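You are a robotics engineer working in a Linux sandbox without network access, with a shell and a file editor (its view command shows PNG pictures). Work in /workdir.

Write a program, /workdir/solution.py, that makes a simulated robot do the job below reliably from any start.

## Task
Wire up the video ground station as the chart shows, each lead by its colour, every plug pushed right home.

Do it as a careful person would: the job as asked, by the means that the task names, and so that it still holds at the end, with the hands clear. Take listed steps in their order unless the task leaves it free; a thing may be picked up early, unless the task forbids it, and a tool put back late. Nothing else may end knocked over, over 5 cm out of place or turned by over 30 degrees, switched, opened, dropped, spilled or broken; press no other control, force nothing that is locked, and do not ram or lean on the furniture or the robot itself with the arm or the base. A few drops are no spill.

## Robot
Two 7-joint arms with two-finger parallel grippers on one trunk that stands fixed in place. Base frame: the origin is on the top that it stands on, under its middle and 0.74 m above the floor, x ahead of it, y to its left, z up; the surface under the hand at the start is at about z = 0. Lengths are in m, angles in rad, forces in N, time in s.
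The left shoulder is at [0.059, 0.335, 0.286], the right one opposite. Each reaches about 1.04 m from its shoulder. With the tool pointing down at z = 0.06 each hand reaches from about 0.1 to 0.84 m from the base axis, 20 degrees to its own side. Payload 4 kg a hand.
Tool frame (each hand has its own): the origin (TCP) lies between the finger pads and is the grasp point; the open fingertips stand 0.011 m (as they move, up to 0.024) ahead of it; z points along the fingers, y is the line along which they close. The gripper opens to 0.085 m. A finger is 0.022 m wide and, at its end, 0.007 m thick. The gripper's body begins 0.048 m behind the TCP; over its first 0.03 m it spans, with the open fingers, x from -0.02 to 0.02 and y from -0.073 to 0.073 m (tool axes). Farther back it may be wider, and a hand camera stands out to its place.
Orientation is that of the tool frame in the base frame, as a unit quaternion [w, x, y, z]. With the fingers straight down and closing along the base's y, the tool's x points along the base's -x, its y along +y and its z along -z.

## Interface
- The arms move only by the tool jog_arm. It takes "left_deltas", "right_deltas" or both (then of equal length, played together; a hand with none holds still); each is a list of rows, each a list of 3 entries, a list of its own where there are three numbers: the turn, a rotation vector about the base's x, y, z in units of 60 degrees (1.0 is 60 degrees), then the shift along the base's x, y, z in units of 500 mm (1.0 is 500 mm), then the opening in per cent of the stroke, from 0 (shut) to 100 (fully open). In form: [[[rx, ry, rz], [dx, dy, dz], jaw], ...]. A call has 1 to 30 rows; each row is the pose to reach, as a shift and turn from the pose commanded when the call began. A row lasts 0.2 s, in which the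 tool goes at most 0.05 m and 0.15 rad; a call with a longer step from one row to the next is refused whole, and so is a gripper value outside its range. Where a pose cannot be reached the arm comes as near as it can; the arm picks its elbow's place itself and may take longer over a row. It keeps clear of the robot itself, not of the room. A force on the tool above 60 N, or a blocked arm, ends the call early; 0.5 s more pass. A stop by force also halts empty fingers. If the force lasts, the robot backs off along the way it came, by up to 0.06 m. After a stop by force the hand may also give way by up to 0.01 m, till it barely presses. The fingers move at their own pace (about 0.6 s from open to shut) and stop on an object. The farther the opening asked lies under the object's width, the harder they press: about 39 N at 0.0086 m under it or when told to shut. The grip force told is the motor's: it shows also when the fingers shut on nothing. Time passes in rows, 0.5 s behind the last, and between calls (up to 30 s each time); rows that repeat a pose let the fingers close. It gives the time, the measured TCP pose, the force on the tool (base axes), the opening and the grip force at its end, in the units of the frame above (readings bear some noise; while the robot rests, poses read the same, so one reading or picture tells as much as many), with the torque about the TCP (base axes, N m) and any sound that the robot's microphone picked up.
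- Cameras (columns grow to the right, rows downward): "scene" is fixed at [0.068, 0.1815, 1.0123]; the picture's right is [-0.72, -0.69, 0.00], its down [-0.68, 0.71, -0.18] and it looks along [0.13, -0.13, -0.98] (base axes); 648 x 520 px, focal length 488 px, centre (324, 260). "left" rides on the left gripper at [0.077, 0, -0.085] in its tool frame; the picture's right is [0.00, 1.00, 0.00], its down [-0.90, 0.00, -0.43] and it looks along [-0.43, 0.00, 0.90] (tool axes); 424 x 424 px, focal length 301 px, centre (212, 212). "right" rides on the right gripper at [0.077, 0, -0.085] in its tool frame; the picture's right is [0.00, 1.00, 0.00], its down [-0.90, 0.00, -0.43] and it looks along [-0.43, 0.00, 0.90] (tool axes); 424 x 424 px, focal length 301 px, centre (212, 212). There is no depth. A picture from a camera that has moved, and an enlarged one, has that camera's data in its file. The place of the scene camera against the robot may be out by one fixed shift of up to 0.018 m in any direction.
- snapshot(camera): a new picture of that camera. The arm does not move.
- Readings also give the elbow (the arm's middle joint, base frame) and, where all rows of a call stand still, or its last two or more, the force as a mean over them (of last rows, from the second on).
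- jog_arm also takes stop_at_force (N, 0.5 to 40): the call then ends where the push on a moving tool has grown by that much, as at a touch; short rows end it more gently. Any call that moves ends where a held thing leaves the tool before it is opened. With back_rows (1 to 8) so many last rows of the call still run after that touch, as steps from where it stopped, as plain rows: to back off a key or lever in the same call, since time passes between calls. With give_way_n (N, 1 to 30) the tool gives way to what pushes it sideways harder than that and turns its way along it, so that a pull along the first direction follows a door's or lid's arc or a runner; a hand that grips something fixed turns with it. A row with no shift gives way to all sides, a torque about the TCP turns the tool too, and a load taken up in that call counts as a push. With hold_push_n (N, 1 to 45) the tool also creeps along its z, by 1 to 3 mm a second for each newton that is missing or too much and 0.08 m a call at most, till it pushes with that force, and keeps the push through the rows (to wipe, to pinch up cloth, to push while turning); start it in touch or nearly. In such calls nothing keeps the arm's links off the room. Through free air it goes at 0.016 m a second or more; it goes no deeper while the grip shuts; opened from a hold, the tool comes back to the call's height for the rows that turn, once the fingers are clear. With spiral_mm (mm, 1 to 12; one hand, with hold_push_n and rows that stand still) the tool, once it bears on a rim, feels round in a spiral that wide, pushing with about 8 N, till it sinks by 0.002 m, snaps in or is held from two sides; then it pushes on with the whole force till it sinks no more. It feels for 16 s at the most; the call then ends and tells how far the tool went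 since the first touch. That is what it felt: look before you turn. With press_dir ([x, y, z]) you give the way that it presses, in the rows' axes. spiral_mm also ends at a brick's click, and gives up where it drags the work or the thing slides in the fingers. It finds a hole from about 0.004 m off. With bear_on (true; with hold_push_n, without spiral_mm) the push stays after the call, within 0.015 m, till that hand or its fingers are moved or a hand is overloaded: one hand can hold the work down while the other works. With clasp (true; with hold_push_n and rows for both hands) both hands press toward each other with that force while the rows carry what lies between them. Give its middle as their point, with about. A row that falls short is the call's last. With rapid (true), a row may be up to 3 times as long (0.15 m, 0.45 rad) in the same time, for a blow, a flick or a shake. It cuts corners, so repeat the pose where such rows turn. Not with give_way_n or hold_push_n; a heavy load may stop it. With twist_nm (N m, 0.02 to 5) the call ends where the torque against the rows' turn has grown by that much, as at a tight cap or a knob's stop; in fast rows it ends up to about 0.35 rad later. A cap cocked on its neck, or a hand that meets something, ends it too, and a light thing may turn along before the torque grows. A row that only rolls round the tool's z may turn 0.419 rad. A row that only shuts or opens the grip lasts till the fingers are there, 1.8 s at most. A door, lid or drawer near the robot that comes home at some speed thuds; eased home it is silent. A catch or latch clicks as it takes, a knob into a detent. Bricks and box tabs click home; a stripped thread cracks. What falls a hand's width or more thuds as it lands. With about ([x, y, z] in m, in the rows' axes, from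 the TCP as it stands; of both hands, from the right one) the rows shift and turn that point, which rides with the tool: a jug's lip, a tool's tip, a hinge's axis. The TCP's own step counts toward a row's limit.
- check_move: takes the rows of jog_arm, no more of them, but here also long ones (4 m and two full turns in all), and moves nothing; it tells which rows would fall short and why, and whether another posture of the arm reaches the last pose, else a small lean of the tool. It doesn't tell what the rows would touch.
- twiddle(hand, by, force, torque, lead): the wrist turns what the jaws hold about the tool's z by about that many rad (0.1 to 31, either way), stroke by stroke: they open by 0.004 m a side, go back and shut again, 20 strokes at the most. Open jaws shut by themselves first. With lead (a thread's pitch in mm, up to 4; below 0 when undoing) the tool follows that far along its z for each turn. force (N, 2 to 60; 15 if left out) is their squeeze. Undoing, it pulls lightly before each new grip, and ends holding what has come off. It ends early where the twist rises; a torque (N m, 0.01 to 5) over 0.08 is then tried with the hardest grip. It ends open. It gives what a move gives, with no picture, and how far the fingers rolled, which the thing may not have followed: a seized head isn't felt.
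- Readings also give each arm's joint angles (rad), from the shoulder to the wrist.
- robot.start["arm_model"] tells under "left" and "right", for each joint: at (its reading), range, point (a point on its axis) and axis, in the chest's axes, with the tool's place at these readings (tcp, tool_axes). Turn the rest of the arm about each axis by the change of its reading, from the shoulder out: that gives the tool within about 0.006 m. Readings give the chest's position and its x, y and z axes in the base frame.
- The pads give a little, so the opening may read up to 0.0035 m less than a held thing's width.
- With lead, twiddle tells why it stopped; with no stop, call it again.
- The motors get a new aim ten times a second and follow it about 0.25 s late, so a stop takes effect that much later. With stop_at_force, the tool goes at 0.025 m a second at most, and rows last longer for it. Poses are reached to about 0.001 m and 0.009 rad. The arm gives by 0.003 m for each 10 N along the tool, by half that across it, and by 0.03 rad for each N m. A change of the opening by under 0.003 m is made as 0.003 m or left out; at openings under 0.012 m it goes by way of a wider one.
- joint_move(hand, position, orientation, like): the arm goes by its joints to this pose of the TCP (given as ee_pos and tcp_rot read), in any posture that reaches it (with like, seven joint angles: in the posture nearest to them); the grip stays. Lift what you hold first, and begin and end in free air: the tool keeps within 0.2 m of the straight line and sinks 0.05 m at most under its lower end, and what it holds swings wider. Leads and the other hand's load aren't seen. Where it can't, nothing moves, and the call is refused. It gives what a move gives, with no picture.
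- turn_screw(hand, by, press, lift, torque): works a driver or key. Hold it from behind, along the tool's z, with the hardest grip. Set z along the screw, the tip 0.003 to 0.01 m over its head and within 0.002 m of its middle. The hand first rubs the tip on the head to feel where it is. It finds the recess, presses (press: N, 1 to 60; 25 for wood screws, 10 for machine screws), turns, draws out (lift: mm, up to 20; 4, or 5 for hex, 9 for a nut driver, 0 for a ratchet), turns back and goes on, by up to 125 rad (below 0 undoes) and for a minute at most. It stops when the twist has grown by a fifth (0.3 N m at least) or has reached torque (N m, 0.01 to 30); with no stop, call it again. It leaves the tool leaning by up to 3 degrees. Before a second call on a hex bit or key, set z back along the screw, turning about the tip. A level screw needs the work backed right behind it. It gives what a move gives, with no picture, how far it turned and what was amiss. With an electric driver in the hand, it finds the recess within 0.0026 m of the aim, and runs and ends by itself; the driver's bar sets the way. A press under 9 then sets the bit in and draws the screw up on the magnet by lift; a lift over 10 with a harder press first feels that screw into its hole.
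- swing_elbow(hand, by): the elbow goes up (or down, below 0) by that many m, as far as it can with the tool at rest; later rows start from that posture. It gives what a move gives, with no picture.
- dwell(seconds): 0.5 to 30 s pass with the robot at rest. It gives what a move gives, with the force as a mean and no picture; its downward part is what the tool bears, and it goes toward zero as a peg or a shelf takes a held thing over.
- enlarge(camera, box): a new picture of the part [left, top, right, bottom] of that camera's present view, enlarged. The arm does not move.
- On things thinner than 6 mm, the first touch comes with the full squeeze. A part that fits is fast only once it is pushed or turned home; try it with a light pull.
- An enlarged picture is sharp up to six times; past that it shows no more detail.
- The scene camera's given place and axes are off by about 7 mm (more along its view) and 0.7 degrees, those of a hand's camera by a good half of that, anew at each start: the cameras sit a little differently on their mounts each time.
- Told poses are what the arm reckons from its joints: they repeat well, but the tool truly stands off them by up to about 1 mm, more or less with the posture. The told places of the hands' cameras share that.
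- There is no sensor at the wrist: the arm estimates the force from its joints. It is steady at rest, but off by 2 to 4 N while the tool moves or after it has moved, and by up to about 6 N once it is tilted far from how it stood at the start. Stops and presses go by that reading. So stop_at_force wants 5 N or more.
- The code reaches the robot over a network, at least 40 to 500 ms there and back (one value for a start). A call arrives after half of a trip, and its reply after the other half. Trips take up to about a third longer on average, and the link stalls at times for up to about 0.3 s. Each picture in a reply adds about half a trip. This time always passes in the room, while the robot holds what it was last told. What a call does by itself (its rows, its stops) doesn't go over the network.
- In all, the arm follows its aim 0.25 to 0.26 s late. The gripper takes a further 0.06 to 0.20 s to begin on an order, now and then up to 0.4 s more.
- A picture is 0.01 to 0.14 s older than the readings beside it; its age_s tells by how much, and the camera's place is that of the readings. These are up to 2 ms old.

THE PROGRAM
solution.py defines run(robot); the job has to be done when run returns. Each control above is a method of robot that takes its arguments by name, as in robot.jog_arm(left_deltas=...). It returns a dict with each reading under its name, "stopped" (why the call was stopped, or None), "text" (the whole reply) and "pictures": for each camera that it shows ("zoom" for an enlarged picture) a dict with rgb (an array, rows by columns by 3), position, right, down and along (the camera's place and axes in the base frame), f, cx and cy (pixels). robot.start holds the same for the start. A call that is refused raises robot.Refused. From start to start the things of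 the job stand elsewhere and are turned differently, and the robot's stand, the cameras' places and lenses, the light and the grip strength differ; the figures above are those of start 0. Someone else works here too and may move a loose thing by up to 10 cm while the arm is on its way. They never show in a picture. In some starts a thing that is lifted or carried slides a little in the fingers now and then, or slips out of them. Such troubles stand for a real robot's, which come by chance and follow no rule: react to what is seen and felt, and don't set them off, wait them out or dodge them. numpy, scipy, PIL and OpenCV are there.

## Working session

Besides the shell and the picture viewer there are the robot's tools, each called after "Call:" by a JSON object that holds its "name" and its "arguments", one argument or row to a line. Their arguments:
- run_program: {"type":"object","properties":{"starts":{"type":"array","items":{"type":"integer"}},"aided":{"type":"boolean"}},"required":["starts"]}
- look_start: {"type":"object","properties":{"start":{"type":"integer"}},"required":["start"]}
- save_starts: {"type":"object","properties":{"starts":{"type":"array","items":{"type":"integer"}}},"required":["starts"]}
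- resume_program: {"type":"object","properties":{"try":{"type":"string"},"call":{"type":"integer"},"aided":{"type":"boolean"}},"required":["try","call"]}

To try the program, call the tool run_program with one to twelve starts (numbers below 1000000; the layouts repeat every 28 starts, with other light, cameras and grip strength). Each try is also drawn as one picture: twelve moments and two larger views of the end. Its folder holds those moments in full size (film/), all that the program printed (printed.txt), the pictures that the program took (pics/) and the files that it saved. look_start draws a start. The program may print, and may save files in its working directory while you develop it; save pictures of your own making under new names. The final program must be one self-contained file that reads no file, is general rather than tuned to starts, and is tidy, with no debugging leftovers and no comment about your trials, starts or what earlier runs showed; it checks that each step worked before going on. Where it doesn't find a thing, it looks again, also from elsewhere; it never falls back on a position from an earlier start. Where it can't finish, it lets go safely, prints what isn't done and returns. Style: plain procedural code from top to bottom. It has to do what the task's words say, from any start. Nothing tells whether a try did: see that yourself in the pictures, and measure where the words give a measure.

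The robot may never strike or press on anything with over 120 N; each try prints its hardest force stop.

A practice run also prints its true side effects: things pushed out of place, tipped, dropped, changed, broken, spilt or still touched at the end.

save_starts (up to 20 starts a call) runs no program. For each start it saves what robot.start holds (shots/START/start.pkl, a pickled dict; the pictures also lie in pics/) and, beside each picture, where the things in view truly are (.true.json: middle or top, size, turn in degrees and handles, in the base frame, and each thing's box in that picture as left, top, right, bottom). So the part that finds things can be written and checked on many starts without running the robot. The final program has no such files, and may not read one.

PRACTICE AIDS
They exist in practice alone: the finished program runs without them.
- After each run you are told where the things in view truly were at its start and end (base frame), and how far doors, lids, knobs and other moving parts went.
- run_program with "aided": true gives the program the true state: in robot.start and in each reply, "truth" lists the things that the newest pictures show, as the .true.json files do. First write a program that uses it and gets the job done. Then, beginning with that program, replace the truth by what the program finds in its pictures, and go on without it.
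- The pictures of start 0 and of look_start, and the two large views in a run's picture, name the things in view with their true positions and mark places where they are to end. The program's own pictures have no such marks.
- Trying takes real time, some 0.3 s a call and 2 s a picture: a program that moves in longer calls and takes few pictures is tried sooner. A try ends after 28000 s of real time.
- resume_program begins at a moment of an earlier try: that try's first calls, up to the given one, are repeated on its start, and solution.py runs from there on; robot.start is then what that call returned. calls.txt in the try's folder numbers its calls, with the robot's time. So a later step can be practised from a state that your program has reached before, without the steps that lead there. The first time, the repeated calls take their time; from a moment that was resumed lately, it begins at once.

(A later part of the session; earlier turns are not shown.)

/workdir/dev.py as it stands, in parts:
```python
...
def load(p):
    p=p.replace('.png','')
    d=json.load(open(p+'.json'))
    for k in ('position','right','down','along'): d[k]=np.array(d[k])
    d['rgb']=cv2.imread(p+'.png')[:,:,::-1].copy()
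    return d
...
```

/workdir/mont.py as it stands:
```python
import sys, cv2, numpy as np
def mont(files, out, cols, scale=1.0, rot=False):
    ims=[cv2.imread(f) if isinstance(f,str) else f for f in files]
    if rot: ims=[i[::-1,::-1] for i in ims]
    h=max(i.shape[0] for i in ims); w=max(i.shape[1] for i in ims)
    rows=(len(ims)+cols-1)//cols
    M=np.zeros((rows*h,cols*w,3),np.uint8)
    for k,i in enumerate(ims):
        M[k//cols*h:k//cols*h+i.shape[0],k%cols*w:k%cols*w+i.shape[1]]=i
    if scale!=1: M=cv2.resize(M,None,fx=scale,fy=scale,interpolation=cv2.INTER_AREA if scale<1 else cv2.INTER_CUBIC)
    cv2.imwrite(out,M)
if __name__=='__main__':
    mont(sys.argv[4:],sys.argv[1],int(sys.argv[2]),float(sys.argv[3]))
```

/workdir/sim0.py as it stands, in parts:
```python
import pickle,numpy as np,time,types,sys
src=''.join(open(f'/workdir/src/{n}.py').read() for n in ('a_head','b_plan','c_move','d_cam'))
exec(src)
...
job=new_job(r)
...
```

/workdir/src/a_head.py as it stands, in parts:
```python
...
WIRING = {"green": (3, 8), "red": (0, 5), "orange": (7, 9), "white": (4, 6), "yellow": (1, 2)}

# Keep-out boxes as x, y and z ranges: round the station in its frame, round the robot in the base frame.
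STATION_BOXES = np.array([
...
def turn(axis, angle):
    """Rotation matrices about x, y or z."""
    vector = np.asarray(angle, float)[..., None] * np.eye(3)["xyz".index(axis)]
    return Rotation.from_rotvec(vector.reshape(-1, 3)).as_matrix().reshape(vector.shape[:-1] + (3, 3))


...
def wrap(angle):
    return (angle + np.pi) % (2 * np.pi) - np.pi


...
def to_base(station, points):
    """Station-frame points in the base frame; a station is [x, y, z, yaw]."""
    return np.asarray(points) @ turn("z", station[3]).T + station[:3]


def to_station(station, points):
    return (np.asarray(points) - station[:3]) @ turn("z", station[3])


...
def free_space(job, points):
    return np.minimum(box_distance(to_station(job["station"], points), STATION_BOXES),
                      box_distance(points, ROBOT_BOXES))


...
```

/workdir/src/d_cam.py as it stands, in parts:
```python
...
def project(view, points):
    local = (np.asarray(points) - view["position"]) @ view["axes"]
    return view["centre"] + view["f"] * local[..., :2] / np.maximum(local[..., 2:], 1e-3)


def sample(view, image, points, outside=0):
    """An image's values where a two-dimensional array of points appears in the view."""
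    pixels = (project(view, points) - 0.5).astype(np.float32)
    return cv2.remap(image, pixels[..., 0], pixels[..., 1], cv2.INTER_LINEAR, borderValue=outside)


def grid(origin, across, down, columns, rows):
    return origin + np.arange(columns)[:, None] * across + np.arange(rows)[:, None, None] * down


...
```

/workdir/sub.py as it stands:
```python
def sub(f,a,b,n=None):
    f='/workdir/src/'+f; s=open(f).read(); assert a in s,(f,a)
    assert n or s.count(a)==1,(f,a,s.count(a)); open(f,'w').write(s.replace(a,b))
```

View /workdir/v/a.png

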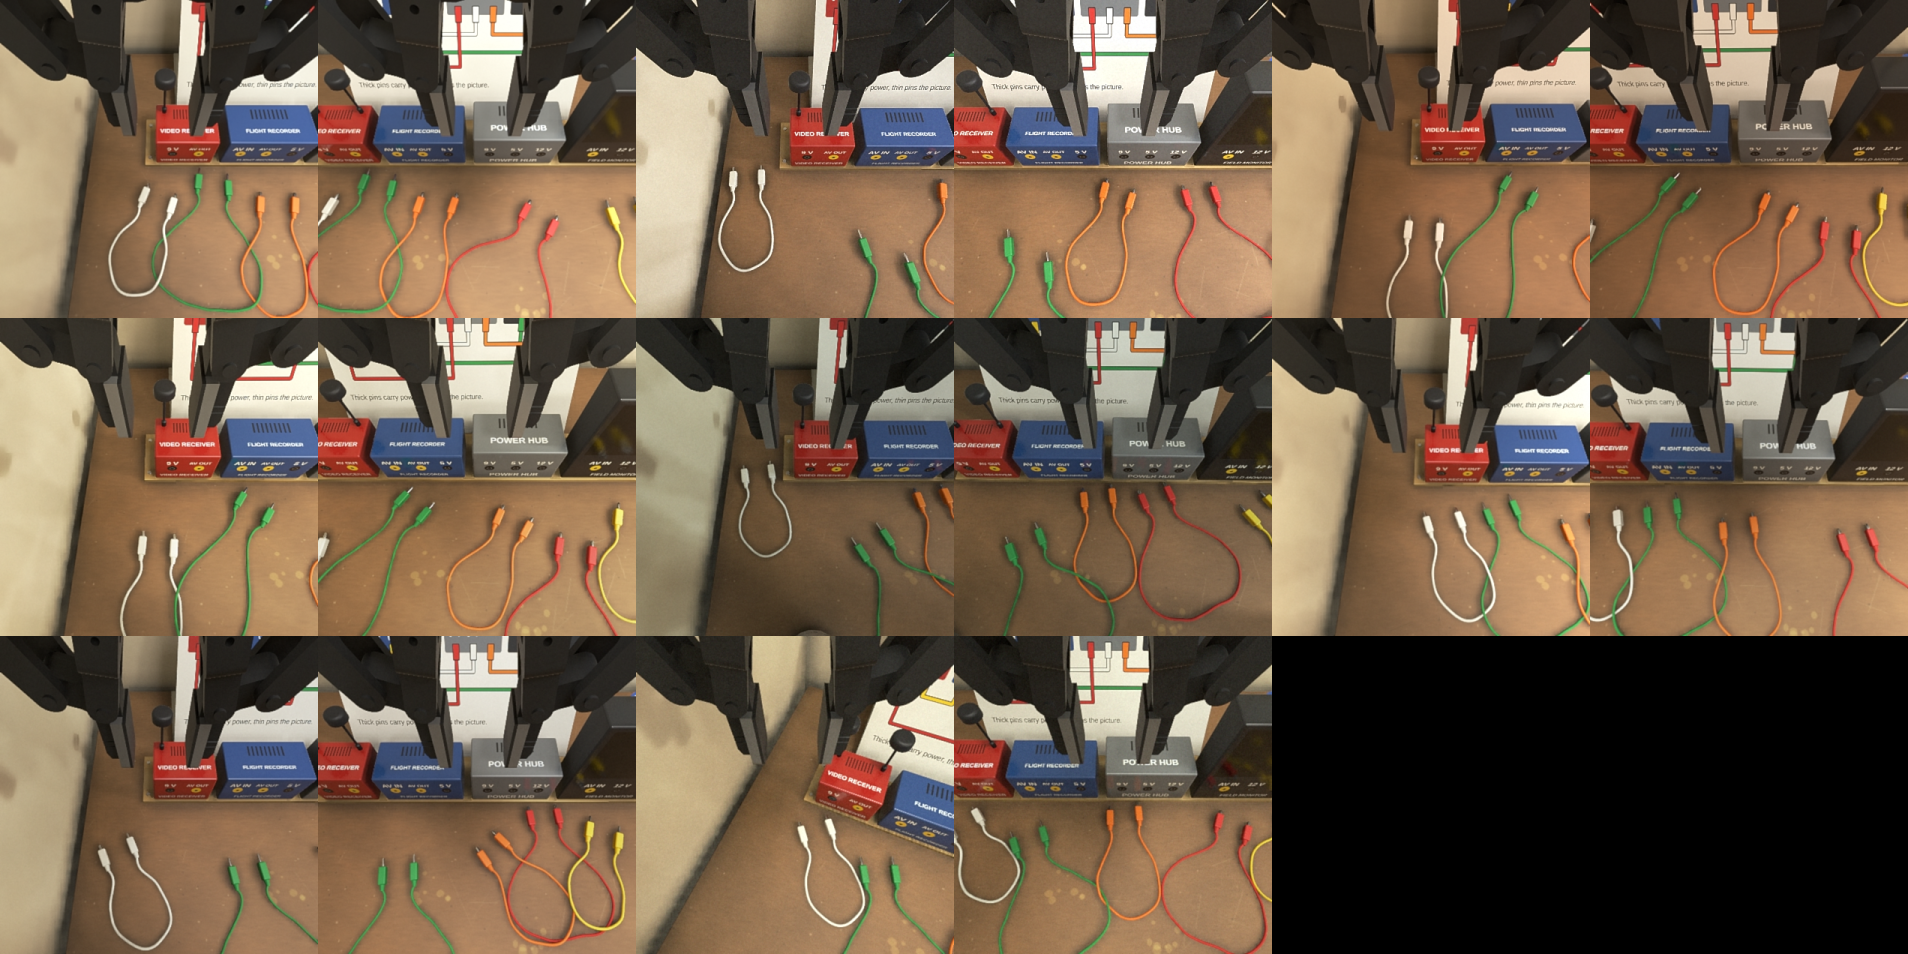

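```bash
cd /workdir/src; cat > e_plug.py <<'EOF'
# ---------------------------------------------------------------- plugs
# A plug is (centre of its body, axes), with x along the pin.

def plug_at(centre, yaw):
    return np.array(centre, float), turn("z", yaw)


def heading(plug):
    """The plug's yaw, and its pitch with nose up above zero."""
    along = plug[1][:, 0]
    return np.arctan2(along[1], along[0]), np.arcsin(along[2])


def on_plug(plug, points):
    return plug[0] + np.asarray(points) @ plug[1].T


def hidden(job, view, points):
    """Whether the station, the room or the robot's foot stands between the camera and each point."""
    towards = view["position"] - points
    towards /= towards[..., 2:]
    return np.any([free_space(job, points + towards * rise) < 0.001 for rise in (0, 0.007, 0.04, 0.075, 0.15, 0.19)], 0)


def table_colour(job, view):
    """The mean colour of the bare table in front of the station."""
    points = to_base(job["station"], grid(np.array([-0.25, -0.3, 0]), np.array([0.004, 0, 0]), np.array([0, 0.004, 0]), 58, 170))
    colours = sample(view, view["rgb"], points).reshape(-1, 3)
    return np.median(colours[colours.min(1) > 15], 0)


def lead_maps(view):
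    """For each lead, an image that is near 1 where it has that lead's colour and near 0 on the table."""
    logs = np.log(cv2.GaussianBlur(view["rgb"].astype(np.float32), (0, 0), 0.6) + 4) - np.log(view["table"] + 4).astype(np.float32)
    light = np.log(view["rgb"].max(2).astype(np.float32) + 4)
    small = cv2.resize(view["rgb"].max(2), None, fx=0.25, fy=0.25, interpolation=cv2.INTER_AREA)
    window = 2 * int(view["f"] / 60) + 1
    light -= np.log(cv2.resize(cv2.medianBlur(small, window), light.shape[::-1]).astype(np.float32) + 4)
    tint = np.dstack([logs[..., 0] - logs[..., 1], logs[..., 1] - logs[..., 2], 0.7 * np.maximum(light, 0)])
    tints = np.array(list(LEAD_TINTS.values()), np.float32)
    lengths = np.linalg.norm(tints, axis=1)
    share = tint @ tints.T / lengths
    best = (share == share.max(2, keepdims=True)) & (share > 0.8 * np.linalg.norm(tint, axis=2, keepdims=True))
    maps = np.clip((share / lengths - 0.2) / 0.4, 0, 1) * best * (view["rgb"].max(2, keepdims=True) > 45)
    return {colour: np.ascontiguousarray(maps[..., k]) for k, colour in enumerate(LEAD_TINTS)}


def plug_kernel(yaw, pitch):
    """Weights that give 1 on a plug's outline from above and far less on a cable or a broad patch."""
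    y, x = np.mgrid[-0.033:0.0331:pitch, -0.033:0.0331:pitch]
    along, across = x * np.cos(yaw) + y * np.sin(yaw), np.abs(y * np.cos(yaw) - x * np.sin(yaw))
    parts = (((np.abs(along) < 0.013) & (across < 0.0055), 0.8),
             ((np.abs(along + 0.021) < 0.005) & (across < 0.0025), 0.2),
             ((np.abs(along + 0.004) < 0.02) & (np.abs(across - 0.013) < 0.003), -0.7),
             ((np.abs(along - 0.025) < 0.005) & (across < 0.006), -0.25),
             ((np.abs(along + 0.023) < 0.003) & (np.abs(across - 0.008) < 0.002), -0.1))
    return sum(part * weight / part.sum() for part, weight in parts).astype(np.float32)


def spot_plugs(job, view, colour, centre, half):
    """(score, plug) for whatever looks like a loose plug of this colour in a square of the table, best first."""
    pitch = 0.0015
    size = int(2 * half / pitch)
    points = grid(np.r_[centre[:2] - half, 0.007], np.array([pitch, 0, 0]), np.array([0, pitch, 0]), size, size)
    image = sample(view, lead_maps(view)[colour], points)
    image[image > 0] *= ~hidden(job, view, points[image > 0])
    yaws = np.linspace(-np.pi, np.pi, 32, endpoint=False)
    scores = np.array([cv2.filter2D(image, -1, plug_kernel(yaw, pitch), borderType=cv2.BORDER_CONSTANT) for yaw in yaws])
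    best, found = scores.max(0), []
    while best.max() > 0.42 and len(found) < 6:
        row, column = np.unravel_index(best.argmax(), best.shape)
        plug = plug_at(np.r_[points[row, column, :2], 0.006], yaws[scores[:, row, column].argmax()])
        found.append((best.max(), plug))
        best[np.linalg.norm((points - plug[0]) @ plug[1] / [0.028, 0.011, 1], axis=2) < 1] = 0
    return found


def plug_shape():
    """Points on the rounded body and on the cone behind it, in the plug's frame."""
    ball = np.array([p for p in itertools.product((0, 0.5, 1), repeat=3) if max(p) == 1])
    ball = 0.002 * ball / np.linalg.norm(ball, axis=1, keepdims=True)
    body = np.vstack([(ball + [0.012, 0.004, 0.004]) * signs for signs in itertools.product((-1, 1), repeat=3)])
    angles = np.linspace(0, 2 * np.pi, 24, endpoint=False)
    cone = np.vstack([np.column_stack([np.full(24, x), radius * np.cos(angles), radius * np.sin(angles)])
                      for x, radius in ((-0.014, CONE[0]), (-0.023, CONE[1]))])
    return body, cone


def outline(view, plug):
    """Points of the plug (in its frame) that lie on its outline in the view, and the outward directions there."""
    scale = view["f"] / np.linalg.norm(plug[0] - view["position"])
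    hulls, points, normals = [], [], []
    for part in plug_shape():
        pixels = project(view, on_plug(plug, part)).astype(np.float32)
        order = cv2.convexHull(pixels, returnPoints=False)[:, 0]
        order = np.r_[order, order[0]]
        hulls.append(pixels[order[:-1]])
        sides = np.diff(pixels[order], axis=0)
        run = np.r_[0, np.cumsum(np.linalg.norm(sides, axis=1))]
        places = np.arange(0, run[-1], 0.0008 * scale)
        side = sides[np.searchsorted(run, places, "right") - 1]
        points.append(np.column_stack([np.interp(places, run, values) for values in part[order].T]))
        normals.append(side[:, ::-1] * [1, -1] / np.linalg.norm(side, axis=1, keepdims=True))
    points, normals = np.vstack(points), np.vstack(normals)
    beyond = project(view, on_plug(plug, points)) + normals * 0.0008 * scale
    keep = np.all([[cv2.pointPolygonTest(hull, pixel, False) < 0 for pixel in beyond.tolist()] for hull in hulls], 0)
    for x, radius in ((-0.026, 0.0032), (0.018, 0.0036)):
        keep &= np.linalg.norm(beyond - project(view, on_plug(plug, [x, 0, 0])), axis=1) > radius * scale
    return points[keep], normals[keep], scale


def find_edges(view, image, plug, reach):
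    """Along the outline's normals, where the image falls off most steeply, and how much to trust each place."""
    points, normals, scale = outline(view, plug)
    steps = np.arange(-reach, reach + 1e-6, 0.00005)
    rays = project(view, on_plug(plug, points))[:, None] + normals[:, None] * steps[:, None] * scale
    pixels = (rays - 0.5).astype(np.float32)
    profiles = cv2.remap(image, pixels[..., 0], pixels[..., 1], cv2.INTER_LINEAR, borderMode=cv2.BORDER_REPLICATE)
    fall = -np.gradient(cv2.GaussianBlur(profiles, (0, 1), 3), axis=1)
    best = (fall * np.exp(-0.5 * (steps / reach) ** 2)).argmax(1)
    strength = fall[np.arange(len(best)), best]
    trust = np.clip(strength / (0.4 * np.percentile(strength, 75) + 1e-6), 0, 1) * (np.abs(steps[best]) < 0.9 * reach)
    return points, normals / scale, rays[np.arange(len(best)), best], trust


def fit_plug(views, colour, guess, spread, reach=0.004):
    """Fit the plug's outline to the views. The spread tells how far it may shift and turn (in its own axes)
    from the guess. Gives the plug and, for each view, the share of its outline that was found."""
    images = [(view["rgb"] / view["table"] @ LEAD_CONTRASTS[colour]).astype(np.float32) for view in views]
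    spread = np.r_[spread, np.full(2 * len(views), 0.0004 if len(views) > 1 else 1e-6)]

    def placed(values):
        change = values * spread
        return on_plug(guess, change[:3]), guess[1] @ Rotation.from_rotvec(change[3:6]).as_matrix()

    def misses(values):
        plug, nudges = placed(values), (values * spread)[6:].reshape(-1, 2)
        return [((project(view, on_plug(plug, points) + view["axes"][:, :2] @ nudge) - pixels) * normals).sum(1)
                for view, nudge, (points, normals, pixels, _) in zip(views, nudges, edges)]

    values = np.zeros(len(spread))
    for reach in (reach, 0.7 * reach, 0.002, 0.0012, 0.001):
        edges = [find_edges(view, image, placed(values), reach) for view, image in zip(views, images)]
        trust = np.concatenate([edge[3] for edge in edges])
        for _ in range(4):
            miss = np.concatenate(misses(values))
            slopes = np.column_stack([np.concatenate(misses(values + step)) - miss for step in 0.01 * np.eye(len(values))]) / 0.01
            weighted = slopes.T * trust / (1 + (miss / (0.2 * reach)) ** 2) / 0.0005 ** 2
            values = values - np.linalg.solve(weighted @ slopes + np.eye(len(values)), weighted @ miss + values)
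    return placed(values), [np.mean((np.abs(miss) < 0.0004) & (edge[3] > 0.5)) for miss, edge in zip(misses(values), edges)]


EOF
cd ..; python3 - <<'EOF'
from sub import sub
sub('a_head.py','# Keep-out boxes','''# Each lead against the table: the logarithms of red over green, green over blue and (scaled) of the brightness;
# and a mix of red, green and blue in which its edges stand out.
LEAD_TINTS = {"green": (-0.95, 0.25, 0.1), "red": (0.72, -0.19, 0.27), "orange": (0.3, 0.45, 0.33),
              "white": (-0.23, -0.24, 0.4), "yellow": (-0.17, 0.7, 0.33)}
LEAD_CONTRASTS = {"green": (-1, 1, 0), "red": (1, -1, 0), "orange": (1, -0.1, -0.9), "white": (-0.6, 0, 1),
                  "yellow": (0.3, 0.7, -1)}
CONE = (0.0045, 0.003)

# Keep-out boxes''')
sub('sim0.py'.join(['../','']),"'d_cam'))","'d_cam','e_plug'))")
EOF
cat > ev1.py <<'EOF'
from sim0 import *
from mont import *
import sys
D=pickle.load(open('D.pkl','rb'))
def tplug(t):
    yaw=np.radians(t['yaw']+90); p=plug_at(t['centre'],yaw)
    return on_plug(p,[-0.0025*('video' in t['name']),0,0]),p[1]
def prep():
    for n,st,its in D:
        T={}
        for kind,h,vs,tr in its:
            job['station']=st[h]
            if h not in T: T[h]=table_colour(job,vs[0])
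            for v in vs: v['table']=T[h]
            yield n,kind,h,vs,tr
def draw(v,plug):
    im=v['rgb'][:,:,::-1].copy(); P,N,s=outline(v,plug)
    for u in project(v,on_plug(plug,P)): cv2.circle(im,tuple((u*16-8).astype(int)),12,(255,0,0),-1,cv2.LINE_AA,4)
    return im
if __name__=='__main__' and sys.argv[1]=='s':
  E=[];F=[];ims=[]
  for n,kind,h,vs,tr in prep():
    if kind!='survey': continue
    v=vs[0]; t0=time.time()
    M=lead_maps(v); ims.append((np.dstack([M['white']+0*M['red'],M['white']+M['green']+M['yellow']+.5*M['orange'],M['white']+M['red']+M['yellow']+M['orange']]).clip(0,1)*255).astype(np.uint8))
    for col in WIRING:
        f=spot_plugs(job,v,col,v['position']+[0.06,0,0],0.24)
        T=[tplug(t) for t in tr if 'plug' in t['name'] and col in t['name']]
        for s,p in f:
            d=[np.linalg.norm(p[0]-q[0]) for q in T]
            if d and min(d)<0.012: q=T[np.argmin(d)]; E.append([s,*(1000*(p[0]-q[0])@q[1])[:2],np.degrees(wrap(heading(p)[0]-heading(q)[0]))])
            else: print('false',n,col,round(s,2),to_station(job['station'],p[0]))
        for q in T:
            u=project(v,q[0])
            if abs(q[0][1]-v['position'][1])<0.2 and not any(np.linalg.norm(p[0]-q[0])<0.012 for s,p in f): print('missed',n,col,to_station(job['station'],q[0]),u)
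  E=np.array(E); print(len(E),np.percentile(E,[0,2,50,98,100],axis=0),time.time()-t0,(abs(E[:,3])>90).sum())
  mont(ims[9:27],'v/a.png',6,0.75,rot=True)
if __name__=='__main__' and sys.argv[1]=='f':
  E={'inspect':[],'hover':[]};ims=[];rng=np.random.default_rng(0)
  for n,kind,h,vs,t in prep():
    if kind=='survey': continue
    col=t['name'].split()[0]; q=tplug(t); t0=time.time()
    if kind=='inspect':
        g=plug_at(q[0]+rng.normal(0,0.0012,3)*[1,1,0],heading(q)[0]+rng.normal(0,0.07))
        p,sh=fit_plug(vs,col,g,[0.01,0.01,0.003,0.15,0.12,0.3]); last=p
        g2=plug_at(g[0],heading(g)[0]+np.pi); p2,sh2=fit_plug(vs,col,g2,[0.01,0.01,0.003,0.15,0.12,0.3])
    else:
        g=(last[0]*[1,1,0]+[0,0,0.006],last[1]); p,sh=fit_plug(vs,col,g,[0.005,0.005,0.0003,0.03,0.005,0.1]); sh2=[0]
    e=[*(1000*(p[0]-q[0])@q[1]),np.degrees(wrap(heading(p)[0]-heading(q)[0])),np.degrees(heading(p)[1])-(t['tilt']-90),np.degrees(p[1][2,1]),np.mean(sh),np.mean(sh2)]
    E[kind].append(e)
    if np.mean(sh)<0.8 or abs(e[4])>1 or abs(e[2])>1.5: print(n,kind,h,col,np.round(e,2),np.round(sh,2),t['tilt']); ims+=[draw(v,p) for v in vs]
  for k in E: a=np.array(E[k]); print(k,len(a),'\n',np.percentile(a,[0,50,100],axis=0),a.std(0),time.time()-t0)
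  if ims: mont(ims[:12],'v/a.png',6,0.75,rot=True)
EOF
python3 ev1.py f; cp v/a.png v/b.png; python3 ev1.py s
```

```text
010_start10 inspect left yellow [ 1.09  0.09 -2.72  0.2  -0.46 -3.12  0.95  0.73] [0.94 0.94 0.95] 90
010_start10 inspect left red [ 0.99  1.08 -1.97 -0.33  0.19  1.15  0.97  0.75] [0.97 0.97 0.97] 90
010_start10 inspect left orange [ 0.4   1.2  -2.19  0.45 -0.25  1.17  0.96  0.72] [0.96 0.96 0.95] 90
010_start10 inspect left green [ 1.21  1.45 -2.14  0.56 -0.15  0.53  0.97  0.76] [0.96 0.98 0.97] 90
010_start14 inspect left yellow [ 0.95  0.83 -1.79 -0.05 -0.99 -0.79  0.91  0.67] [0.92 0.82 0.99] 90
010_start14 hover left yellow [ 1.59  1.08 -0.16 -0.14 -1.01 -0.58  0.92  0.  ] [0.92] 90
010_start14 inspect left red [ 0.2   0.62 -2.01 -0.04 -0.39 -0.81  0.96  0.72] [0.93 0.98 0.96] 90
010_start14 inspect left orange [-0.42  0.63 -1.97 -0.32 -0.65  1.24  0.95  0.74] [0.97 0.94 0.93] 90
010_start14 inspect left green [ 0.2   0.28 -1.41 -0.06  1.08 -0.03  0.93  0.74] [0.92 0.95 0.92] 90
010_start14 hover right green [ 1.12  0.36 -0.01 -0.29  1.05 -0.05  0.88  0.  ] [0.88] 90
010_start26 inspect left yellow [-0.77  0.06 -2.5   0.29 -0.66 -1.2   0.91  0.72] [0.85 0.94 0.94] 90
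010_start26 inspect right red [-0.62  1.22 -1.89  0.4   0.07  0.35  0.95  0.74] [0.96 0.94 0.96] 90
011_start104 inspect left yellow [ 1.49  2.22 -2.39  0.02 -1.49 -1.23  0.96  0.76] [0.94 0.98 0.96] 90
011_start104 hover left yellow [ 1.27  2.58 -0.15  0.05 -1.51 -1.08  0.93  0.  ] [0.93] 90
011_start104 inspect left red [-1.56  1.71 -1.7   0.26 -0.12  1.62  0.95  0.73] [0.89 0.99 0.99] 90
011_start104 inspect right green [-0.18  1.23 -2.11 -0.2   0.47  1.16  0.96  0.72] [0.96 0.98 0.93] 90
011_start131 inspect left yellow [ 1.7   0.48 -2.06 -0.17 -0.67 -0.66  0.93  0.76] [0.95 0.94 0.91] 90
011_start131 inspect left red [ 1.6   0.38 -2.25 -0.43  0.37 -0.59  0.96  0.71] [0.97 0.96 0.94] 90
011_start131 inspect left orange [ 1.25  1.6  -1.99 -0.07  0.43  1.4   0.93  0.72] [0.89 0.93 0.97] 90
011_start131 inspect left green [ 1.39  0.18 -1.57  0.09  1.08  0.2   0.92  0.73] [0.83 0.98 0.95] 90
011_start131 hover right green [ 0.53 -1.05 -0.06  0.23  1.06 -0.02  0.9   0.  ] [0.9] 90
011_start131 inspect right white [ 0.46  1.01 -1.26  0.19 -1.07 -0.13  0.98  0.77] [0.96 0.98 0.98] 90
011_start190 inspect left yellow [ 0.86  0.72 -2.68  0.27 -0.4   1.14  0.95  0.72] [0.95 0.97 0.91] 90
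011_start190 inspect left red [ 0.73 -0.28 -1.96 -0.09  0.53  1.23  0.96  0.73] [0.96 0.95 0.97] 90
011_start190 inspect left orange [-0.27 -0.37 -2.13  0.44 -0.58  1.5   0.95  0.72] [0.97 0.93 0.95] 90
011_start190 inspect right green [-1.21  0.62 -2.05 -0.47  0.94  2.94  0.96  0.74] [0.9  0.98 0.99] 90
011_start246 inspect left yellow [ 0.41  1.48 -1.91  0.33 -0.92  1.64  0.96  0.73] [0.97 0.98 0.92] 90
011_start246 inspect left red [ 0.38  0.62 -2.05 -0.18  0.34  0.99  0.96  0.73] [0.96 0.95 0.97] 90
011_start246 inspect left orange [-0.42  0.26 -1.71  0.3  -0.75  1.09  0.97  0.73] [0.97 0.96 0.99] 90
011_start246 inspect right green [-0.14  1.39 -1.92 -0.51  1.07  2.48  0.92  0.72] [0.8  0.99 0.96] 90
011_start246 hover right green [ 0.43  1.29 -0.06 -0.03  1.07  1.48  0.92  0.  ] [0.92] 90
011_start26 inspect left yellow [-0.59  1.17 -2.4   0.48  0.61 -0.92  0.95  0.72] [0.93 0.96 0.96] 90
011_start26 inspect left red [-0.62  0.8  -2.08  0.51 -0.29 -0.12  0.96  0.72] [0.96 0.98 0.95] 90
011_start26 inspect left orange [-1.26  0.35 -2.22  0.45 -0.07 -0.47  0.95  0.75] [0.97 0.92 0.94] 90
011_start26 inspect right white [ 0.03  2.14 -0.95  0.06 -1.03 -0.1   0.99  0.8 ] [0.99 0.99 0.99] 90
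011_start33 inspect left yellow [-0.31 -0.14 -2.92  0.4  -0.02 -0.63  0.94  0.75] [0.96 0.9  0.96] 90
011_start33 inspect left red [-0.88  0.36 -2.7   0.21  1.08 -1.11  0.95  0.71] [0.92 0.98 0.96] 90
011_start33 hover left red [-0.88  0.77 -0.11  0.09  1.07 -0.59  0.91  0.  ] [0.91] 90
011_start33 inspect left orange [-1.08  0.8  -2.41 -0.11  0.39 -0.73  0.97  0.74] [0.97 0.98 0.95] 89
011_start33 inspect left green [ 0.06  0.76 -2.29  0.38  1.14  0.17  0.97  0.7 ] [0.97 0.98 0.95] 90
011_start33 hover right green [ 1.47  0.77 -0.    0.6   1.12 -0.03  0.91  0.  ] [0.91] 90
011_start33 inspect right white [ 1.07  1.18 -1.88  0.66 -0.19  0.96  0.96  0.74] [0.92 0.97 0.99] 90
011_start4 inspect left yellow [ 1.83  1.16 -1.9  -0.13 -0.91  1.56  0.96  0.76] [0.96 0.95 0.97] 88
011_start4 inspect left red [ 1.45 -0.09 -2.34  0.32 -1.17 -0.95  0.96  0.78] [0.97 0.97 0.95] 90
011_start4 hover left red [ 1.33  0.11 -0.12  0.37 -1.2  -0.49  0.96  0.  ] [0.96] 90
011_start4 inspect left orange [ 1.01 -0.07 -2.01 -0.12 -0.38 -0.73  0.95  0.75] [0.92 0.95 0.98] 90
011_start4 inspect right green [-0.08 -0.32 -2.09  0.49  0.15  0.72  0.96  0.71] [0.92 0.99 0.96] 90
011_start4 inspect right white [-0.22  0.84 -0.98  0.33 -1.02  0.54  0.97  0.77] [0.97 0.98 0.97] 90
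011_start67 inspect left yellow [ 0.45  1.82 -1.92  0.   -1.24  2.01  0.93  0.76] [0.9  0.91 0.97] 90
011_start67 inspect left orange [ 0.52  2.06 -1.81 -0.19  0.29  1.32  0.94  0.75] [0.91 0.96 0.94] 90
inspect 52 
 [[-1.824 -0.444 -2.924 -0.505 -1.493 -3.124  0.864  0.671]
 [ 0.291  0.836 -1.963  0.156 -0.218  0.866  0.956  0.734]
 [ 1.833  2.42  -0.372  0.827  1.137  4.259  0.989  0.802]] [0.886 0.746 0.541 0.318 0.674 1.292 0.021 0.023] 0.014038801193237305
hover 43 
 [[-1.61  -1.933 -0.235 -0.5   -1.511 -2.561  0.878  0.   ]
 [ 0.634  0.776 -0.099  0.063 -0.168  0.608  0.918  0.   ]
 [ 2.44   2.689 -0.     0.824  1.118  2.808  1.     0.   ]] [0.877 0.879 0.051 0.314 0.658 1.028 0.027 0.   ] 0.01457667350769043
false 010_start10 green 0.63 [-0.083  0.187  0.006]
false 010_start10 green 0.61 [-0.077  0.149  0.006]
false 010_start10 green 0.51 [-0.183  0.243  0.006]
false 010_start10 green 0.5 [-0.095  0.146  0.006]
false 010_start10 white 0.66 [0.012 0.356 0.006]
false 010_start10 white 0.65 [0.024 0.4   0.006]
false 010_start10 white 0.59 [-0.     0.409  0.006]
false 010_start10 white 0.55 [-0.03   0.433  0.006]
false 010_start10 green 0.65 [-0.084  0.184  0.006]
false 010_start10 green 0.64 [-0.076  0.146  0.006]
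false 010_start10 green 0.58 [-0.103  0.185  0.006]
false 010_start10 green 0.58 [-0.183  0.241  0.006]
false 010_start10 red 0.61 [-0.102 -0.113  0.006]
false 010_start10 red 0.61 [-0.111 -0.155  0.006]
false 010_start10 red 0.56 [-0.133 -0.154  0.006]
false 010_start10 red 0.55 [-0.192 -0.031  0.006]
false 010_start10 orange 0.69 [-0.117  0.037  0.006]
false 010_start10 orange 0.62 [-0.118 -0.007  0.006]
false 010_start10 orange 0.59 [-0.139  0.041  0.006]
false 010_start10 orange 0.57 [-0.138 -0.008  0.006]
false 010_start10 red 0.69 [-0.102 -0.114  0.006]
false 010_start10 red 0.65 [-0.112 -0.157  0.006]
false 010_start10 red 0.62 [-0.192 -0.034  0.006]
false 010_start10 red 0.58 [-0.171 -0.042  0.006]
false 010_start10 orange 0.69 [-0.12  -0.009  0.006]
false 010_start10 orange 0.64 [-0.213 -0.027  0.006]
false 010_start10 orange 0.64 [-0.18  -0.027  0.006]
false 010_start10 orange 0.61 [-0.144 -0.012  0.006]
false 010_start10 orange 0.44 [-0.078 -0.006  0.006]
false 010_start10 yellow 0.72 [-0.106 -0.315  0.006]
false 010_start10 yellow 0.67 [-0.123 -0.367  0.006]
false 010_start10 yellow 0.65 [-0.096 -0.358  0.006]
false 010_start10 yellow 0.62 [-0.165 -0.297  0.006]
false 010_start14 green 0.58 [-0.145  0.096  0.006]
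false 010_start14 green 0.49 [-0.168  0.086  0.006]
false 010_start14 green 0.48 [-0.192  0.147  0.006]
false 010_start14 green 0.46 [-0.241  0.174  0.006]
false 010_start14 orange 0.56 [-0.057  0.101  0.006]
false 010_start14 orange 0.56 [-0.099  0.072  0.006]
false 010_start14 orange 0.54 [-0.178  0.138  0.006]
false 010_start14 orange 0.52 [-0.114  0.129  0.006]
false 010_start14 orange 0.52 [-0.168  0.069  0.006]
false 010_start14 white 0.54 [-0.085  0.27   0.006]
false 010_start14 white 0.51 [-0.07   0.311  0.006]
false 010_start14 white 0.43 [-0.132  0.36   0.006]
false 010_start14 white 0.42 [-0.106  0.275  0.006]
false 010_start14 green 0.61 [-0.145  0.097  0.006]
false 010_start14 green 0.49 [-0.202  0.149  0.006]
false 010_start14 green 0.49 [-0.244  0.172  0.006]
false 010_start14 green 0.47 [-0.168  0.085  0.006]
false 010_start14 red 0.64 [-0.064 -0.127  0.006]
false 010_start14 red 0.6 [-0.09  -0.091  0.006]
false 010_start14 red 0.55 [-0.082 -0.143  0.006]
false 010_start14 red 0.53 [-0.124 -0.098  0.006]
false 010_start14 orange 0.65 [-0.094  0.068  0.006]
false 010_start14 orange 0.64 [-0.058  0.101  0.006]
false 010_start14 orange 0.62 [-0.082  0.107  0.006]
false 010_start14 orange 0.61 [-0.123  0.131  0.006]
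false 010_start14 white 0.52 [-0.087  0.271  0.006]
false 010_start14 red 0.66 [-0.065 -0.13   0.006]
false 010_start14 red 0.62 [-0.087 -0.092  0.006]
false 010_start14 red 0.58 [-0.107 -0.098  0.006]
false 010_start14 red 0.55 [-0.189 -0.092  0.006]
false 010_start14 yellow 0.7 [-0.098 -0.298  0.006]
false 010_start14 yellow 0.65 [-0.123 -0.26   0.006]
false 010_start14 yellow 0.65 [-0.155 -0.358  0.006]
false 010_start14 yellow 0.63 [-0.18  -0.361  0.006]
false 010_start26 green 0.59 [-0.131  0.146  0.006]
false 010_start26 green 0.56 [-0.156  0.183  0.006]
false 010_start26 green 0.5 [-0.148  0.132  0.006]
false 010_start26 green 0.49 [-0.187  0.177  0.006]
false 010_start26 orange 0.58 [-0.068  0.083  0.006]
false 010_start26 orange 0.55 [-0.139  0.098  0.006]
false 010_start26 orange 0.52 [-0.094  0.084  0.006]
false 010_start26 orange 0.44 [-0.172  0.09   0.006]
false 010_start26 white 0.61 [-0.018  0.392  0.006]
false 010_start26 white 0.6 [-0.012  0.349  0.006]
false 010_start26 white 0.51 [0.041 0.445 0.006]
false 010_start26 white 0.49 [-0.068  0.4    0.006]
false 010_start26 green 0.59 [-0.131  0.144  0.006]
false 010_start26 green 0.59 [-0.151  0.183  0.006]
false 010_start26 green 0.53 [-0.17   0.177  0.006]
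false 010_start26 green 0.5 [-0.174  0.063  0.006]
false 010_start26 red 0.63 [-0.055 -0.071  0.006]
false 010_start26 red 0.63 [-0.068 -0.029  0.006]
false 010_start26 red 0.59 [-0.153 -0.006  0.006]
false 010_start26 red 0.57 [-0.072 -0.08   0.006]
false 010_start26 orange 0.67 [-0.057  0.037  0.006]
false 010_start26 orange 0.67 [-0.068  0.082  0.006]
false 010_start26 orange 0.66 [-0.089  0.082  0.006]
false 010_start26 orange 0.6 [-0.139  0.095  0.006]
false 010_start26 red 0.71 [-0.05  -0.069  0.006]
false 010_start26 red 0.66 [-0.065 -0.029  0.006]
false 010_start26 red 0.65 [-0.092 -0.032  0.006]
false 010_start26 red 0.64 [-0.176 -0.01   0.006]
false 010_start26 orange 0.69 [-0.156 -0.002  0.006]
false 010_start26 orange 0.64 [-0.129  0.001  0.006]
false 010_start26 yellow 0.72 [-0.062 -0.254  0.006]
false 010_start26 yellow 0.7 [-0.107 -0.226  0.006]
false 010_start26 yellow 0.68 [-0.089 -0.216  0.006]
false 010_start26 yellow 0.66 [-0.08  -0.269  0.006]
false 011_start104 green 0.61 [-0.062  0.234  0.006]
false 011_start104 green 0.56 [-0.074  0.189  0.006]
false 011_start104 green 0.5 [-0.201  0.153  0.006]
false 011_start104 green 0.49 [-0.228  0.185  0.006]
false 011_start104 red 0.46 [-0.203  0.077  0.006]
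false 011_start104 red 0.45 [-0.17   0.071  0.006]
false 011_start104 orange 0.53 [-0.102  0.134  0.006]
false 011_start104 orange 0.5 [-0.186  0.081  0.006]
false 011_start104 orange 0.49 [-0.104  0.086  0.006]
false 011_start104 orange 0.44 [-0.213  0.092  0.006]
false 011_start104 white 0.55 [-0.087  0.336  0.006]
false 011_start104 white 0.52 [-0.106  0.291  0.006]
false 011_start104 white 0.48 [-0.151  0.377  0.006]
false 011_start104 white 0.47 [-0.208  0.347  0.006]
false 011_start104 green 0.64 [-0.06   0.234  0.006]
false 011_start104 green 0.59 [-0.072  0.186  0.006]
false 011_start104 green 0.54 [-0.078  0.24   0.006]
false 011_start104 green 0.49 [-0.188  0.149  0.006]
false 011_start104 red 0.6 [-0.109 -0.037  0.006]
false 011_start104 red 0.57 [-0.134 -0.07   0.006]
false 011_start104 red 0.49 [-0.154 -0.064  0.006]
false 011_start104 red 0.49 [-0.185  0.077  0.006]
false 011_start104 orange 0.59 [-0.104  0.137  0.006]
false 011_start104 orange 0.59 [-0.102  0.084  0.006]
false 011_start104 orange 0.53 [-0.173  0.176  0.006]
false 011_start104 orange 0.52 [-0.2    0.173  0.006]
false 011_start104 white 0.83 [ 0.116 -0.147  0.006]
false 011_start104 white 0.5 [ 0.125 -0.158  0.006]
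false 011_start104 white 0.48 [0.121 0.051 0.006]
false 011_start104 yellow 0.58 [-0.124 -0.195  0.006]
false 011_start104 yellow 0.51 [-0.169 -0.182  0.006]
false 011_start104 yellow 0.48 [-0.199 -0.185  0.006]
false 011_start104 yellow 0.45 [-0.148 -0.192  0.006]
false 011_start104 red 0.62 [-0.111 -0.036  0.006]
false 011_start104 red 0.58 [-0.15  -0.066  0.006]
false 011_start104 red 0.55 [-0.126 -0.021  0.006]
false 011_start104 red 0.52 [-0.222 -0.072  0.006]
false 011_start104 white 0.87 [ 0.099 -0.325  0.006]
false 011_start104 white 0.71 [ 0.123 -0.34   0.006]
false 011_start104 white 0.46 [ 0.079 -0.323  0.006]
false 011_start104 yellow 0.6 [-0.119 -0.242  0.006]
false 011_start104 yellow 0.56 [-0.123 -0.195  0.006]
false 011_start104 yellow 0.46 [-0.162 -0.266  0.006]
false 011_start104 yellow 0.45 [-0.2   -0.269  0.006]
false 011_start131 green 0.61 [-0.198  0.124  0.006]
false 011_start131 green 0.6 [-0.163  0.184  0.006]
false 011_start131 green 0.5 [-0.184  0.184  0.006]
false 011_start131 green 0.47 [-0.211  0.194  0.006]
false 011_start131 orange 0.47 [-0.15   0.103  0.006]
false 011_start131 orange 0.45 [-0.183  0.101  0.006]
false 011_start131 orange 0.44 [-0.129  0.095  0.006]
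false 011_start131 white 0.65 [0.12  0.389 0.006]
false 011_start131 white 0.56 [-0.048  0.406  0.006]
false 011_start131 white 0.52 [-0.046  0.362  0.006]
false 011_start131 white 0.48 [-0.102  0.421  0.006]
false 011_start131 green 0.63 [-0.198  0.124  0.006]
false 011_start131 green 0.59 [-0.165  0.182  0.006]
false 011_start131 green 0.53 [-0.187  0.181  0.006]
false 011_start131 green 0.53 [-0.211  0.191  0.006]
false 011_start131 red 0.6 [-0.084 -0.101  0.006]
false 011_start131 red 0.57 [-0.081 -0.145  0.006]
false 011_start131 red 0.49 [-0.103 -0.1    0.006]
false 011_start131 red 0.49 [-0.175 -0.061  0.006]
false 011_start131 orange 0.63 [-0.073  0.05   0.006]
false 011_start131 orange 0.57 [-0.091  0.013  0.006]
false 011_start131 orange 0.55 [-0.093  0.059  0.006]
false 011_start131 orange 0.49 [-0.21   0.067  0.006]
false 011_start131 white 0.82 [ 0.116 -0.146  0.006]
false 011_start131 white 0.47 [ 0.122 -0.158  0.006]
false 011_start131 red 0.65 [-0.079 -0.146  0.006]
false 011_start131 red 0.63 [-0.084 -0.102  0.006]
false 011_start131 red 0.56 [-0.103 -0.101  0.006]
false 011_start131 red 0.55 [-0.177 -0.065  0.006]
false 011_start131 white 0.8 [ 0.102 -0.323  0.006]
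false 011_start131 white 0.58 [ 0.126 -0.338  0.006]
false 011_start131 white 0.43 [ 0.086 -0.324  0.006]
false 011_start131 yellow 0.67 [-0.082 -0.258  0.006]
false 011_start131 yellow 0.65 [-0.094 -0.299  0.006]
false 011_start131 yellow 0.57 [-0.1   -0.249  0.006]
false 011_start131 yellow 0.57 [-0.148 -0.218  0.006]
false 011_start190 green 0.59 [-0.215  0.278  0.006]
false 011_start190 green 0.56 [-0.083  0.14   0.006]
false 011_start190 green 0.55 [-0.062  0.173  0.006]
false 011_start190 green 0.51 [-0.179  0.275  0.006]
false 011_start190 orange 0.5 [-0.169  0.077  0.006]
false 011_start190 orange 0.46 [-0.197  0.076  0.006]
false 011_start190 orange 0.45 [-0.145  0.065  0.006]
false 011_start190 white 0.71 [0.117 0.402 0.006]
false 011_start190 white 0.56 [-0.143  0.329  0.006]
false 011_start190 white 0.53 [-0.143  0.286  0.006]
false 011_start190 white 0.51 [0.126 0.413 0.006]
false 011_start190 green 0.57 [-0.086  0.14   0.006]
false 011_start190 green 0.57 [-0.077  0.179  0.006]
false 011_start190 green 0.53 [-0.15   0.254  0.006]
false 011_start190 green 0.51 [-0.183  0.166  0.006]
false 011_start190 red 0.58 [-0.157 -0.134  0.006]
false 011_start190 red 0.57 [-0.147 -0.089  0.006]
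false 011_start190 red 0.5 [-0.181 -0.133  0.006]
false 011_start190 red 0.47 [-0.219 -0.014  0.006]
false 011_start190 orange 0.65 [-0.096  0.007  0.006]
false 011_start190 orange 0.57 [-0.113 -0.031  0.006]
false 011_start190 orange 0.55 [-0.168  0.074  0.006]
false 011_start190 orange 0.55 [-0.114  0.019  0.006]
false 011_start190 white 0.6 [ 0.116 -0.14   0.006]
false 011_start190 yellow 0.66 [-0.097 -0.194  0.006]
false 011_start190 yellow 0.56 [-0.161 -0.151  0.006]
false 011_start190 yellow 0.54 [-0.194 -0.153  0.006]
false 011_start190 yellow 0.54 [-0.119 -0.182  0.006]
false 011_start190 yellow 0.53 [-0.14  -0.158  0.006]
false 011_start190 red 0.61 [-0.147 -0.092  0.006]
false 011_start190 red 0.59 [-0.161 -0.134  0.006]
false 011_start190 red 0.54 [-0.165 -0.083  0.006]
false 011_start190 red 0.52 [-0.198 -0.033  0.006]
false 011_start190 orange 0.7 [-0.133 -0.024  0.006]
false 011_start190 orange 0.65 [-0.165 -0.024  0.006]
false 011_start190 orange 0.46 [-0.184 -0.015  0.006]
false 011_start190 white 0.6 [ 0.103 -0.311  0.006]
false 011_start190 yellow 0.68 [-0.102 -0.192  0.006]
false 011_start190 yellow 0.64 [-0.12  -0.236  0.006]
false 011_start190 yellow 0.64 [-0.161 -0.153  0.006]
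false 011_start190 yellow 0.62 [-0.138 -0.162  0.006]
false 011_start246 green 0.61 [-0.216  0.278  0.006]
false 011_start246 green 0.57 [-0.061  0.173  0.006]
false 011_start246 green 0.55 [-0.085  0.141  0.006]
false 011_start246 green 0.53 [-0.187  0.278  0.006]
false 011_start246 white 0.57 [-0.145  0.284  0.006]
false 011_start246 white 0.56 [-0.142  0.329  0.006]
false 011_start246 white 0.47 [-0.219  0.353  0.006]
false 011_start246 white 0.44 [-0.189  0.35   0.006]
false 011_start246 green 0.59 [-0.085  0.141  0.006]
false 011_start246 green 0.58 [-0.076  0.178  0.006]
false 011_start246 green 0.56 [-0.159  0.259  0.006]
false 011_start246 green 0.53 [-0.111  0.159  0.006]
false 011_start246 red 0.57 [-0.156 -0.134  0.006]
false 011_start246 red 0.56 [-0.147 -0.09   0.006]
false 011_start246 red 0.46 [-0.181 -0.132  0.006]
false 011_start246 red 0.45 [-0.166 -0.078  0.006]
false 011_start246 orange 0.54 [-0.097  0.006  0.006]
false 011_start246 orange 0.45 [-0.112 -0.03   0.006]
false 011_start246 white 0.48 [ 0.116 -0.143  0.006]
false 011_start246 yellow 0.52 [-0.102 -0.191  0.006]
false 011_start246 yellow 0.42 [-0.057 -0.209  0.006]
false 011_start246 red 0.58 [-0.147 -0.091  0.006]
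false 011_start246 red 0.58 [-0.159 -0.134  0.006]
false 011_start246 red 0.52 [-0.165 -0.082  0.006]
false 011_start246 red 0.49 [-0.201 -0.028  0.006]
false 011_start246 orange 0.59 [-0.116 -0.031  0.006]
false 011_start246 orange 0.53 [-0.138 -0.025  0.006]
false 011_start246 orange 0.53 [-0.17  -0.023  0.006]
false 011_start246 orange 0.49 [-0.191 -0.014  0.006]
false 011_start246 white 0.71 [ 0.103 -0.314  0.006]
false 011_start246 yellow 0.52 [-0.098 -0.194  0.006]
false 011_start246 yellow 0.48 [-0.113 -0.236  0.006]
false 011_start26 green 0.58 [-0.131  0.146  0.006]
false 011_start26 green 0.57 [-0.152  0.184  0.006]
false 011_start26 green 0.51 [-0.221  0.187  0.006]
false 011_start26 green 0.51 [-0.175  0.178  0.006]
false 011_start26 orange 0.56 [-0.077  0.083  0.006]
false 011_start26 orange 0.49 [-0.14   0.1    0.006]
false 011_start26 orange 0.45 [-0.104  0.088  0.006]
false 011_start26 white 0.71 [0.115 0.368 0.006]
false 011_start26 white 0.58 [-0.017  0.392  0.006]
false 011_start26 white 0.58 [-0.01   0.35   0.006]
false 011_start26 white 0.48 [-0.067  0.4    0.006]
false 011_start26 green 0.6 [-0.13   0.145  0.006]
false 011_start26 green 0.59 [-0.151  0.184  0.006]
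false 011_start26 green 0.55 [-0.171  0.178  0.006]
false 011_start26 green 0.52 [-0.213  0.037  0.006]
false 011_start26 red 0.64 [-0.066 -0.028  0.006]
false 011_start26 red 0.6 [-0.054 -0.07   0.006]
false 011_start26 red 0.58 [-0.151 -0.005  0.006]
false 011_start26 red 0.56 [-0.09  -0.029  0.006]
false 011_start26 orange 0.7 [-0.058  0.037  0.006]
false 011_start26 orange 0.68 [-0.066  0.082  0.006]
false 011_start26 orange 0.65 [-0.088  0.083  0.006]
false 011_start26 orange 0.58 [-0.141  0.097  0.006]
false 011_start26 white 0.83 [ 0.114 -0.147  0.006]
false 011_start26 white 0.42 [ 0.124 -0.16   0.006]
false 011_start26 red 0.68 [-0.05  -0.069  0.006]
false 011_start26 red 0.64 [-0.066 -0.028  0.006]
false 011_start26 red 0.62 [-0.152 -0.009  0.006]
false 011_start26 red 0.62 [-0.092 -0.033  0.006]
false 011_start26 orange 0.66 [-0.161 -0.001  0.006]
false 011_start26 orange 0.62 [-0.132 -0.001  0.006]
false 011_start26 white 0.91 [ 0.099 -0.325  0.006]
false 011_start26 white 0.64 [ 0.121 -0.342  0.006]
false 011_start26 white 0.47 [ 0.078 -0.321  0.006]
false 011_start26 yellow 0.73 [-0.065 -0.255  0.006]
false 011_start26 yellow 0.68 [-0.09  -0.217  0.006]
false 011_start26 yellow 0.66 [-0.111 -0.226  0.006]
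false 011_start26 yellow 0.63 [-0.081 -0.27   0.006]
false 011_start33 green 0.6 [-0.087  0.191  0.006]
false 011_start33 green 0.58 [-0.075  0.149  0.006]
false 011_start33 green 0.52 [-0.203  0.222  0.006]
false 011_start33 green 0.5 [-0.189  0.067  0.006]
false 011_start33 orange 0.54 [-0.116  0.066  0.006]
false 011_start33 orange 0.46 [-0.179  0.079  0.006]
false 011_start33 white 0.55 [-0.099  0.294  0.006]
false 011_start33 white 0.5 [-0.095  0.243  0.006]
false 011_start33 white 0.43 [-0.131  0.218  0.006]
false 011_start33 white 0.43 [-0.177  0.291  0.006]
false 011_start33 green 0.59 [-0.074  0.148  0.006]
false 011_start33 green 0.57 [-0.088  0.189  0.006]
false 011_start33 green 0.56 [-0.188  0.22   0.006]
false 011_start33 green 0.53 [-0.22   0.214  0.006]
false 011_start33 red 0.62 [-0.132 -0.132  0.006]
false 011_start33 red 0.6 [-0.126 -0.176  0.006]
false 011_start33 red 0.52 [-0.152 -0.131  0.006]
false 011_start33 red 0.48 [-0.147 -0.183  0.006]
false 011_start33 orange 0.6 [-0.104  0.019  0.006]
false 011_start33 orange 0.6 [-0.114  0.064  0.006]
false 011_start33 orange 0.53 [-0.134  0.066  0.006]
false 011_start33 orange 0.46 [-0.2    0.078  0.006]
false 011_start33 white 0.79 [ 0.116 -0.147  0.006]
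false 011_start33 white 0.56 [-0.092  0.244  0.006]
false 011_start33 white 0.5 [-0.184  0.205  0.006]
false 011_start33 white 0.46 [0.12  0.05  0.006]
false 011_start33 white 0.45 [-0.13   0.217  0.006]
false 011_start33 red 0.64 [-0.124 -0.177  0.006]
false 011_start33 red 0.61 [-0.133 -0.133  0.006]
false 011_start33 red 0.5 [-0.154 -0.133  0.006]
false 011_start33 red 0.49 [-0.218 -0.097  0.006]
false 011_start33 orange 0.58 [-0.149 -0.007  0.006]
false 011_start33 orange 0.55 [-0.196 -0.021  0.006]
false 011_start33 white 0.87 [ 0.097 -0.326  0.006]
false 011_start33 white 0.82 [ 0.121 -0.341  0.006]
false 011_start33 yellow 0.67 [-0.078 -0.31   0.006]
false 011_start33 yellow 0.66 [-0.086 -0.357  0.006]
false 011_start33 yellow 0.61 [-0.096 -0.307  0.006]
false 011_start33 yellow 0.6 [-0.108 -0.366  0.006]
false 011_start4 green 0.58 [-0.158  0.174  0.006]
false 011_start4 green 0.56 [-0.153  0.132  0.006]
false 011_start4 green 0.52 [-0.176  0.177  0.006]
false 011_start4 green 0.46 [-0.221  0.204  0.006]
false 011_start4 white 0.56 [-0.126  0.378  0.006]
false 011_start4 white 0.54 [-0.11   0.338  0.006]
false 011_start4 white 0.48 [-0.183  0.374  0.006]
false 011_start4 white 0.47 [-0.147  0.374  0.006]
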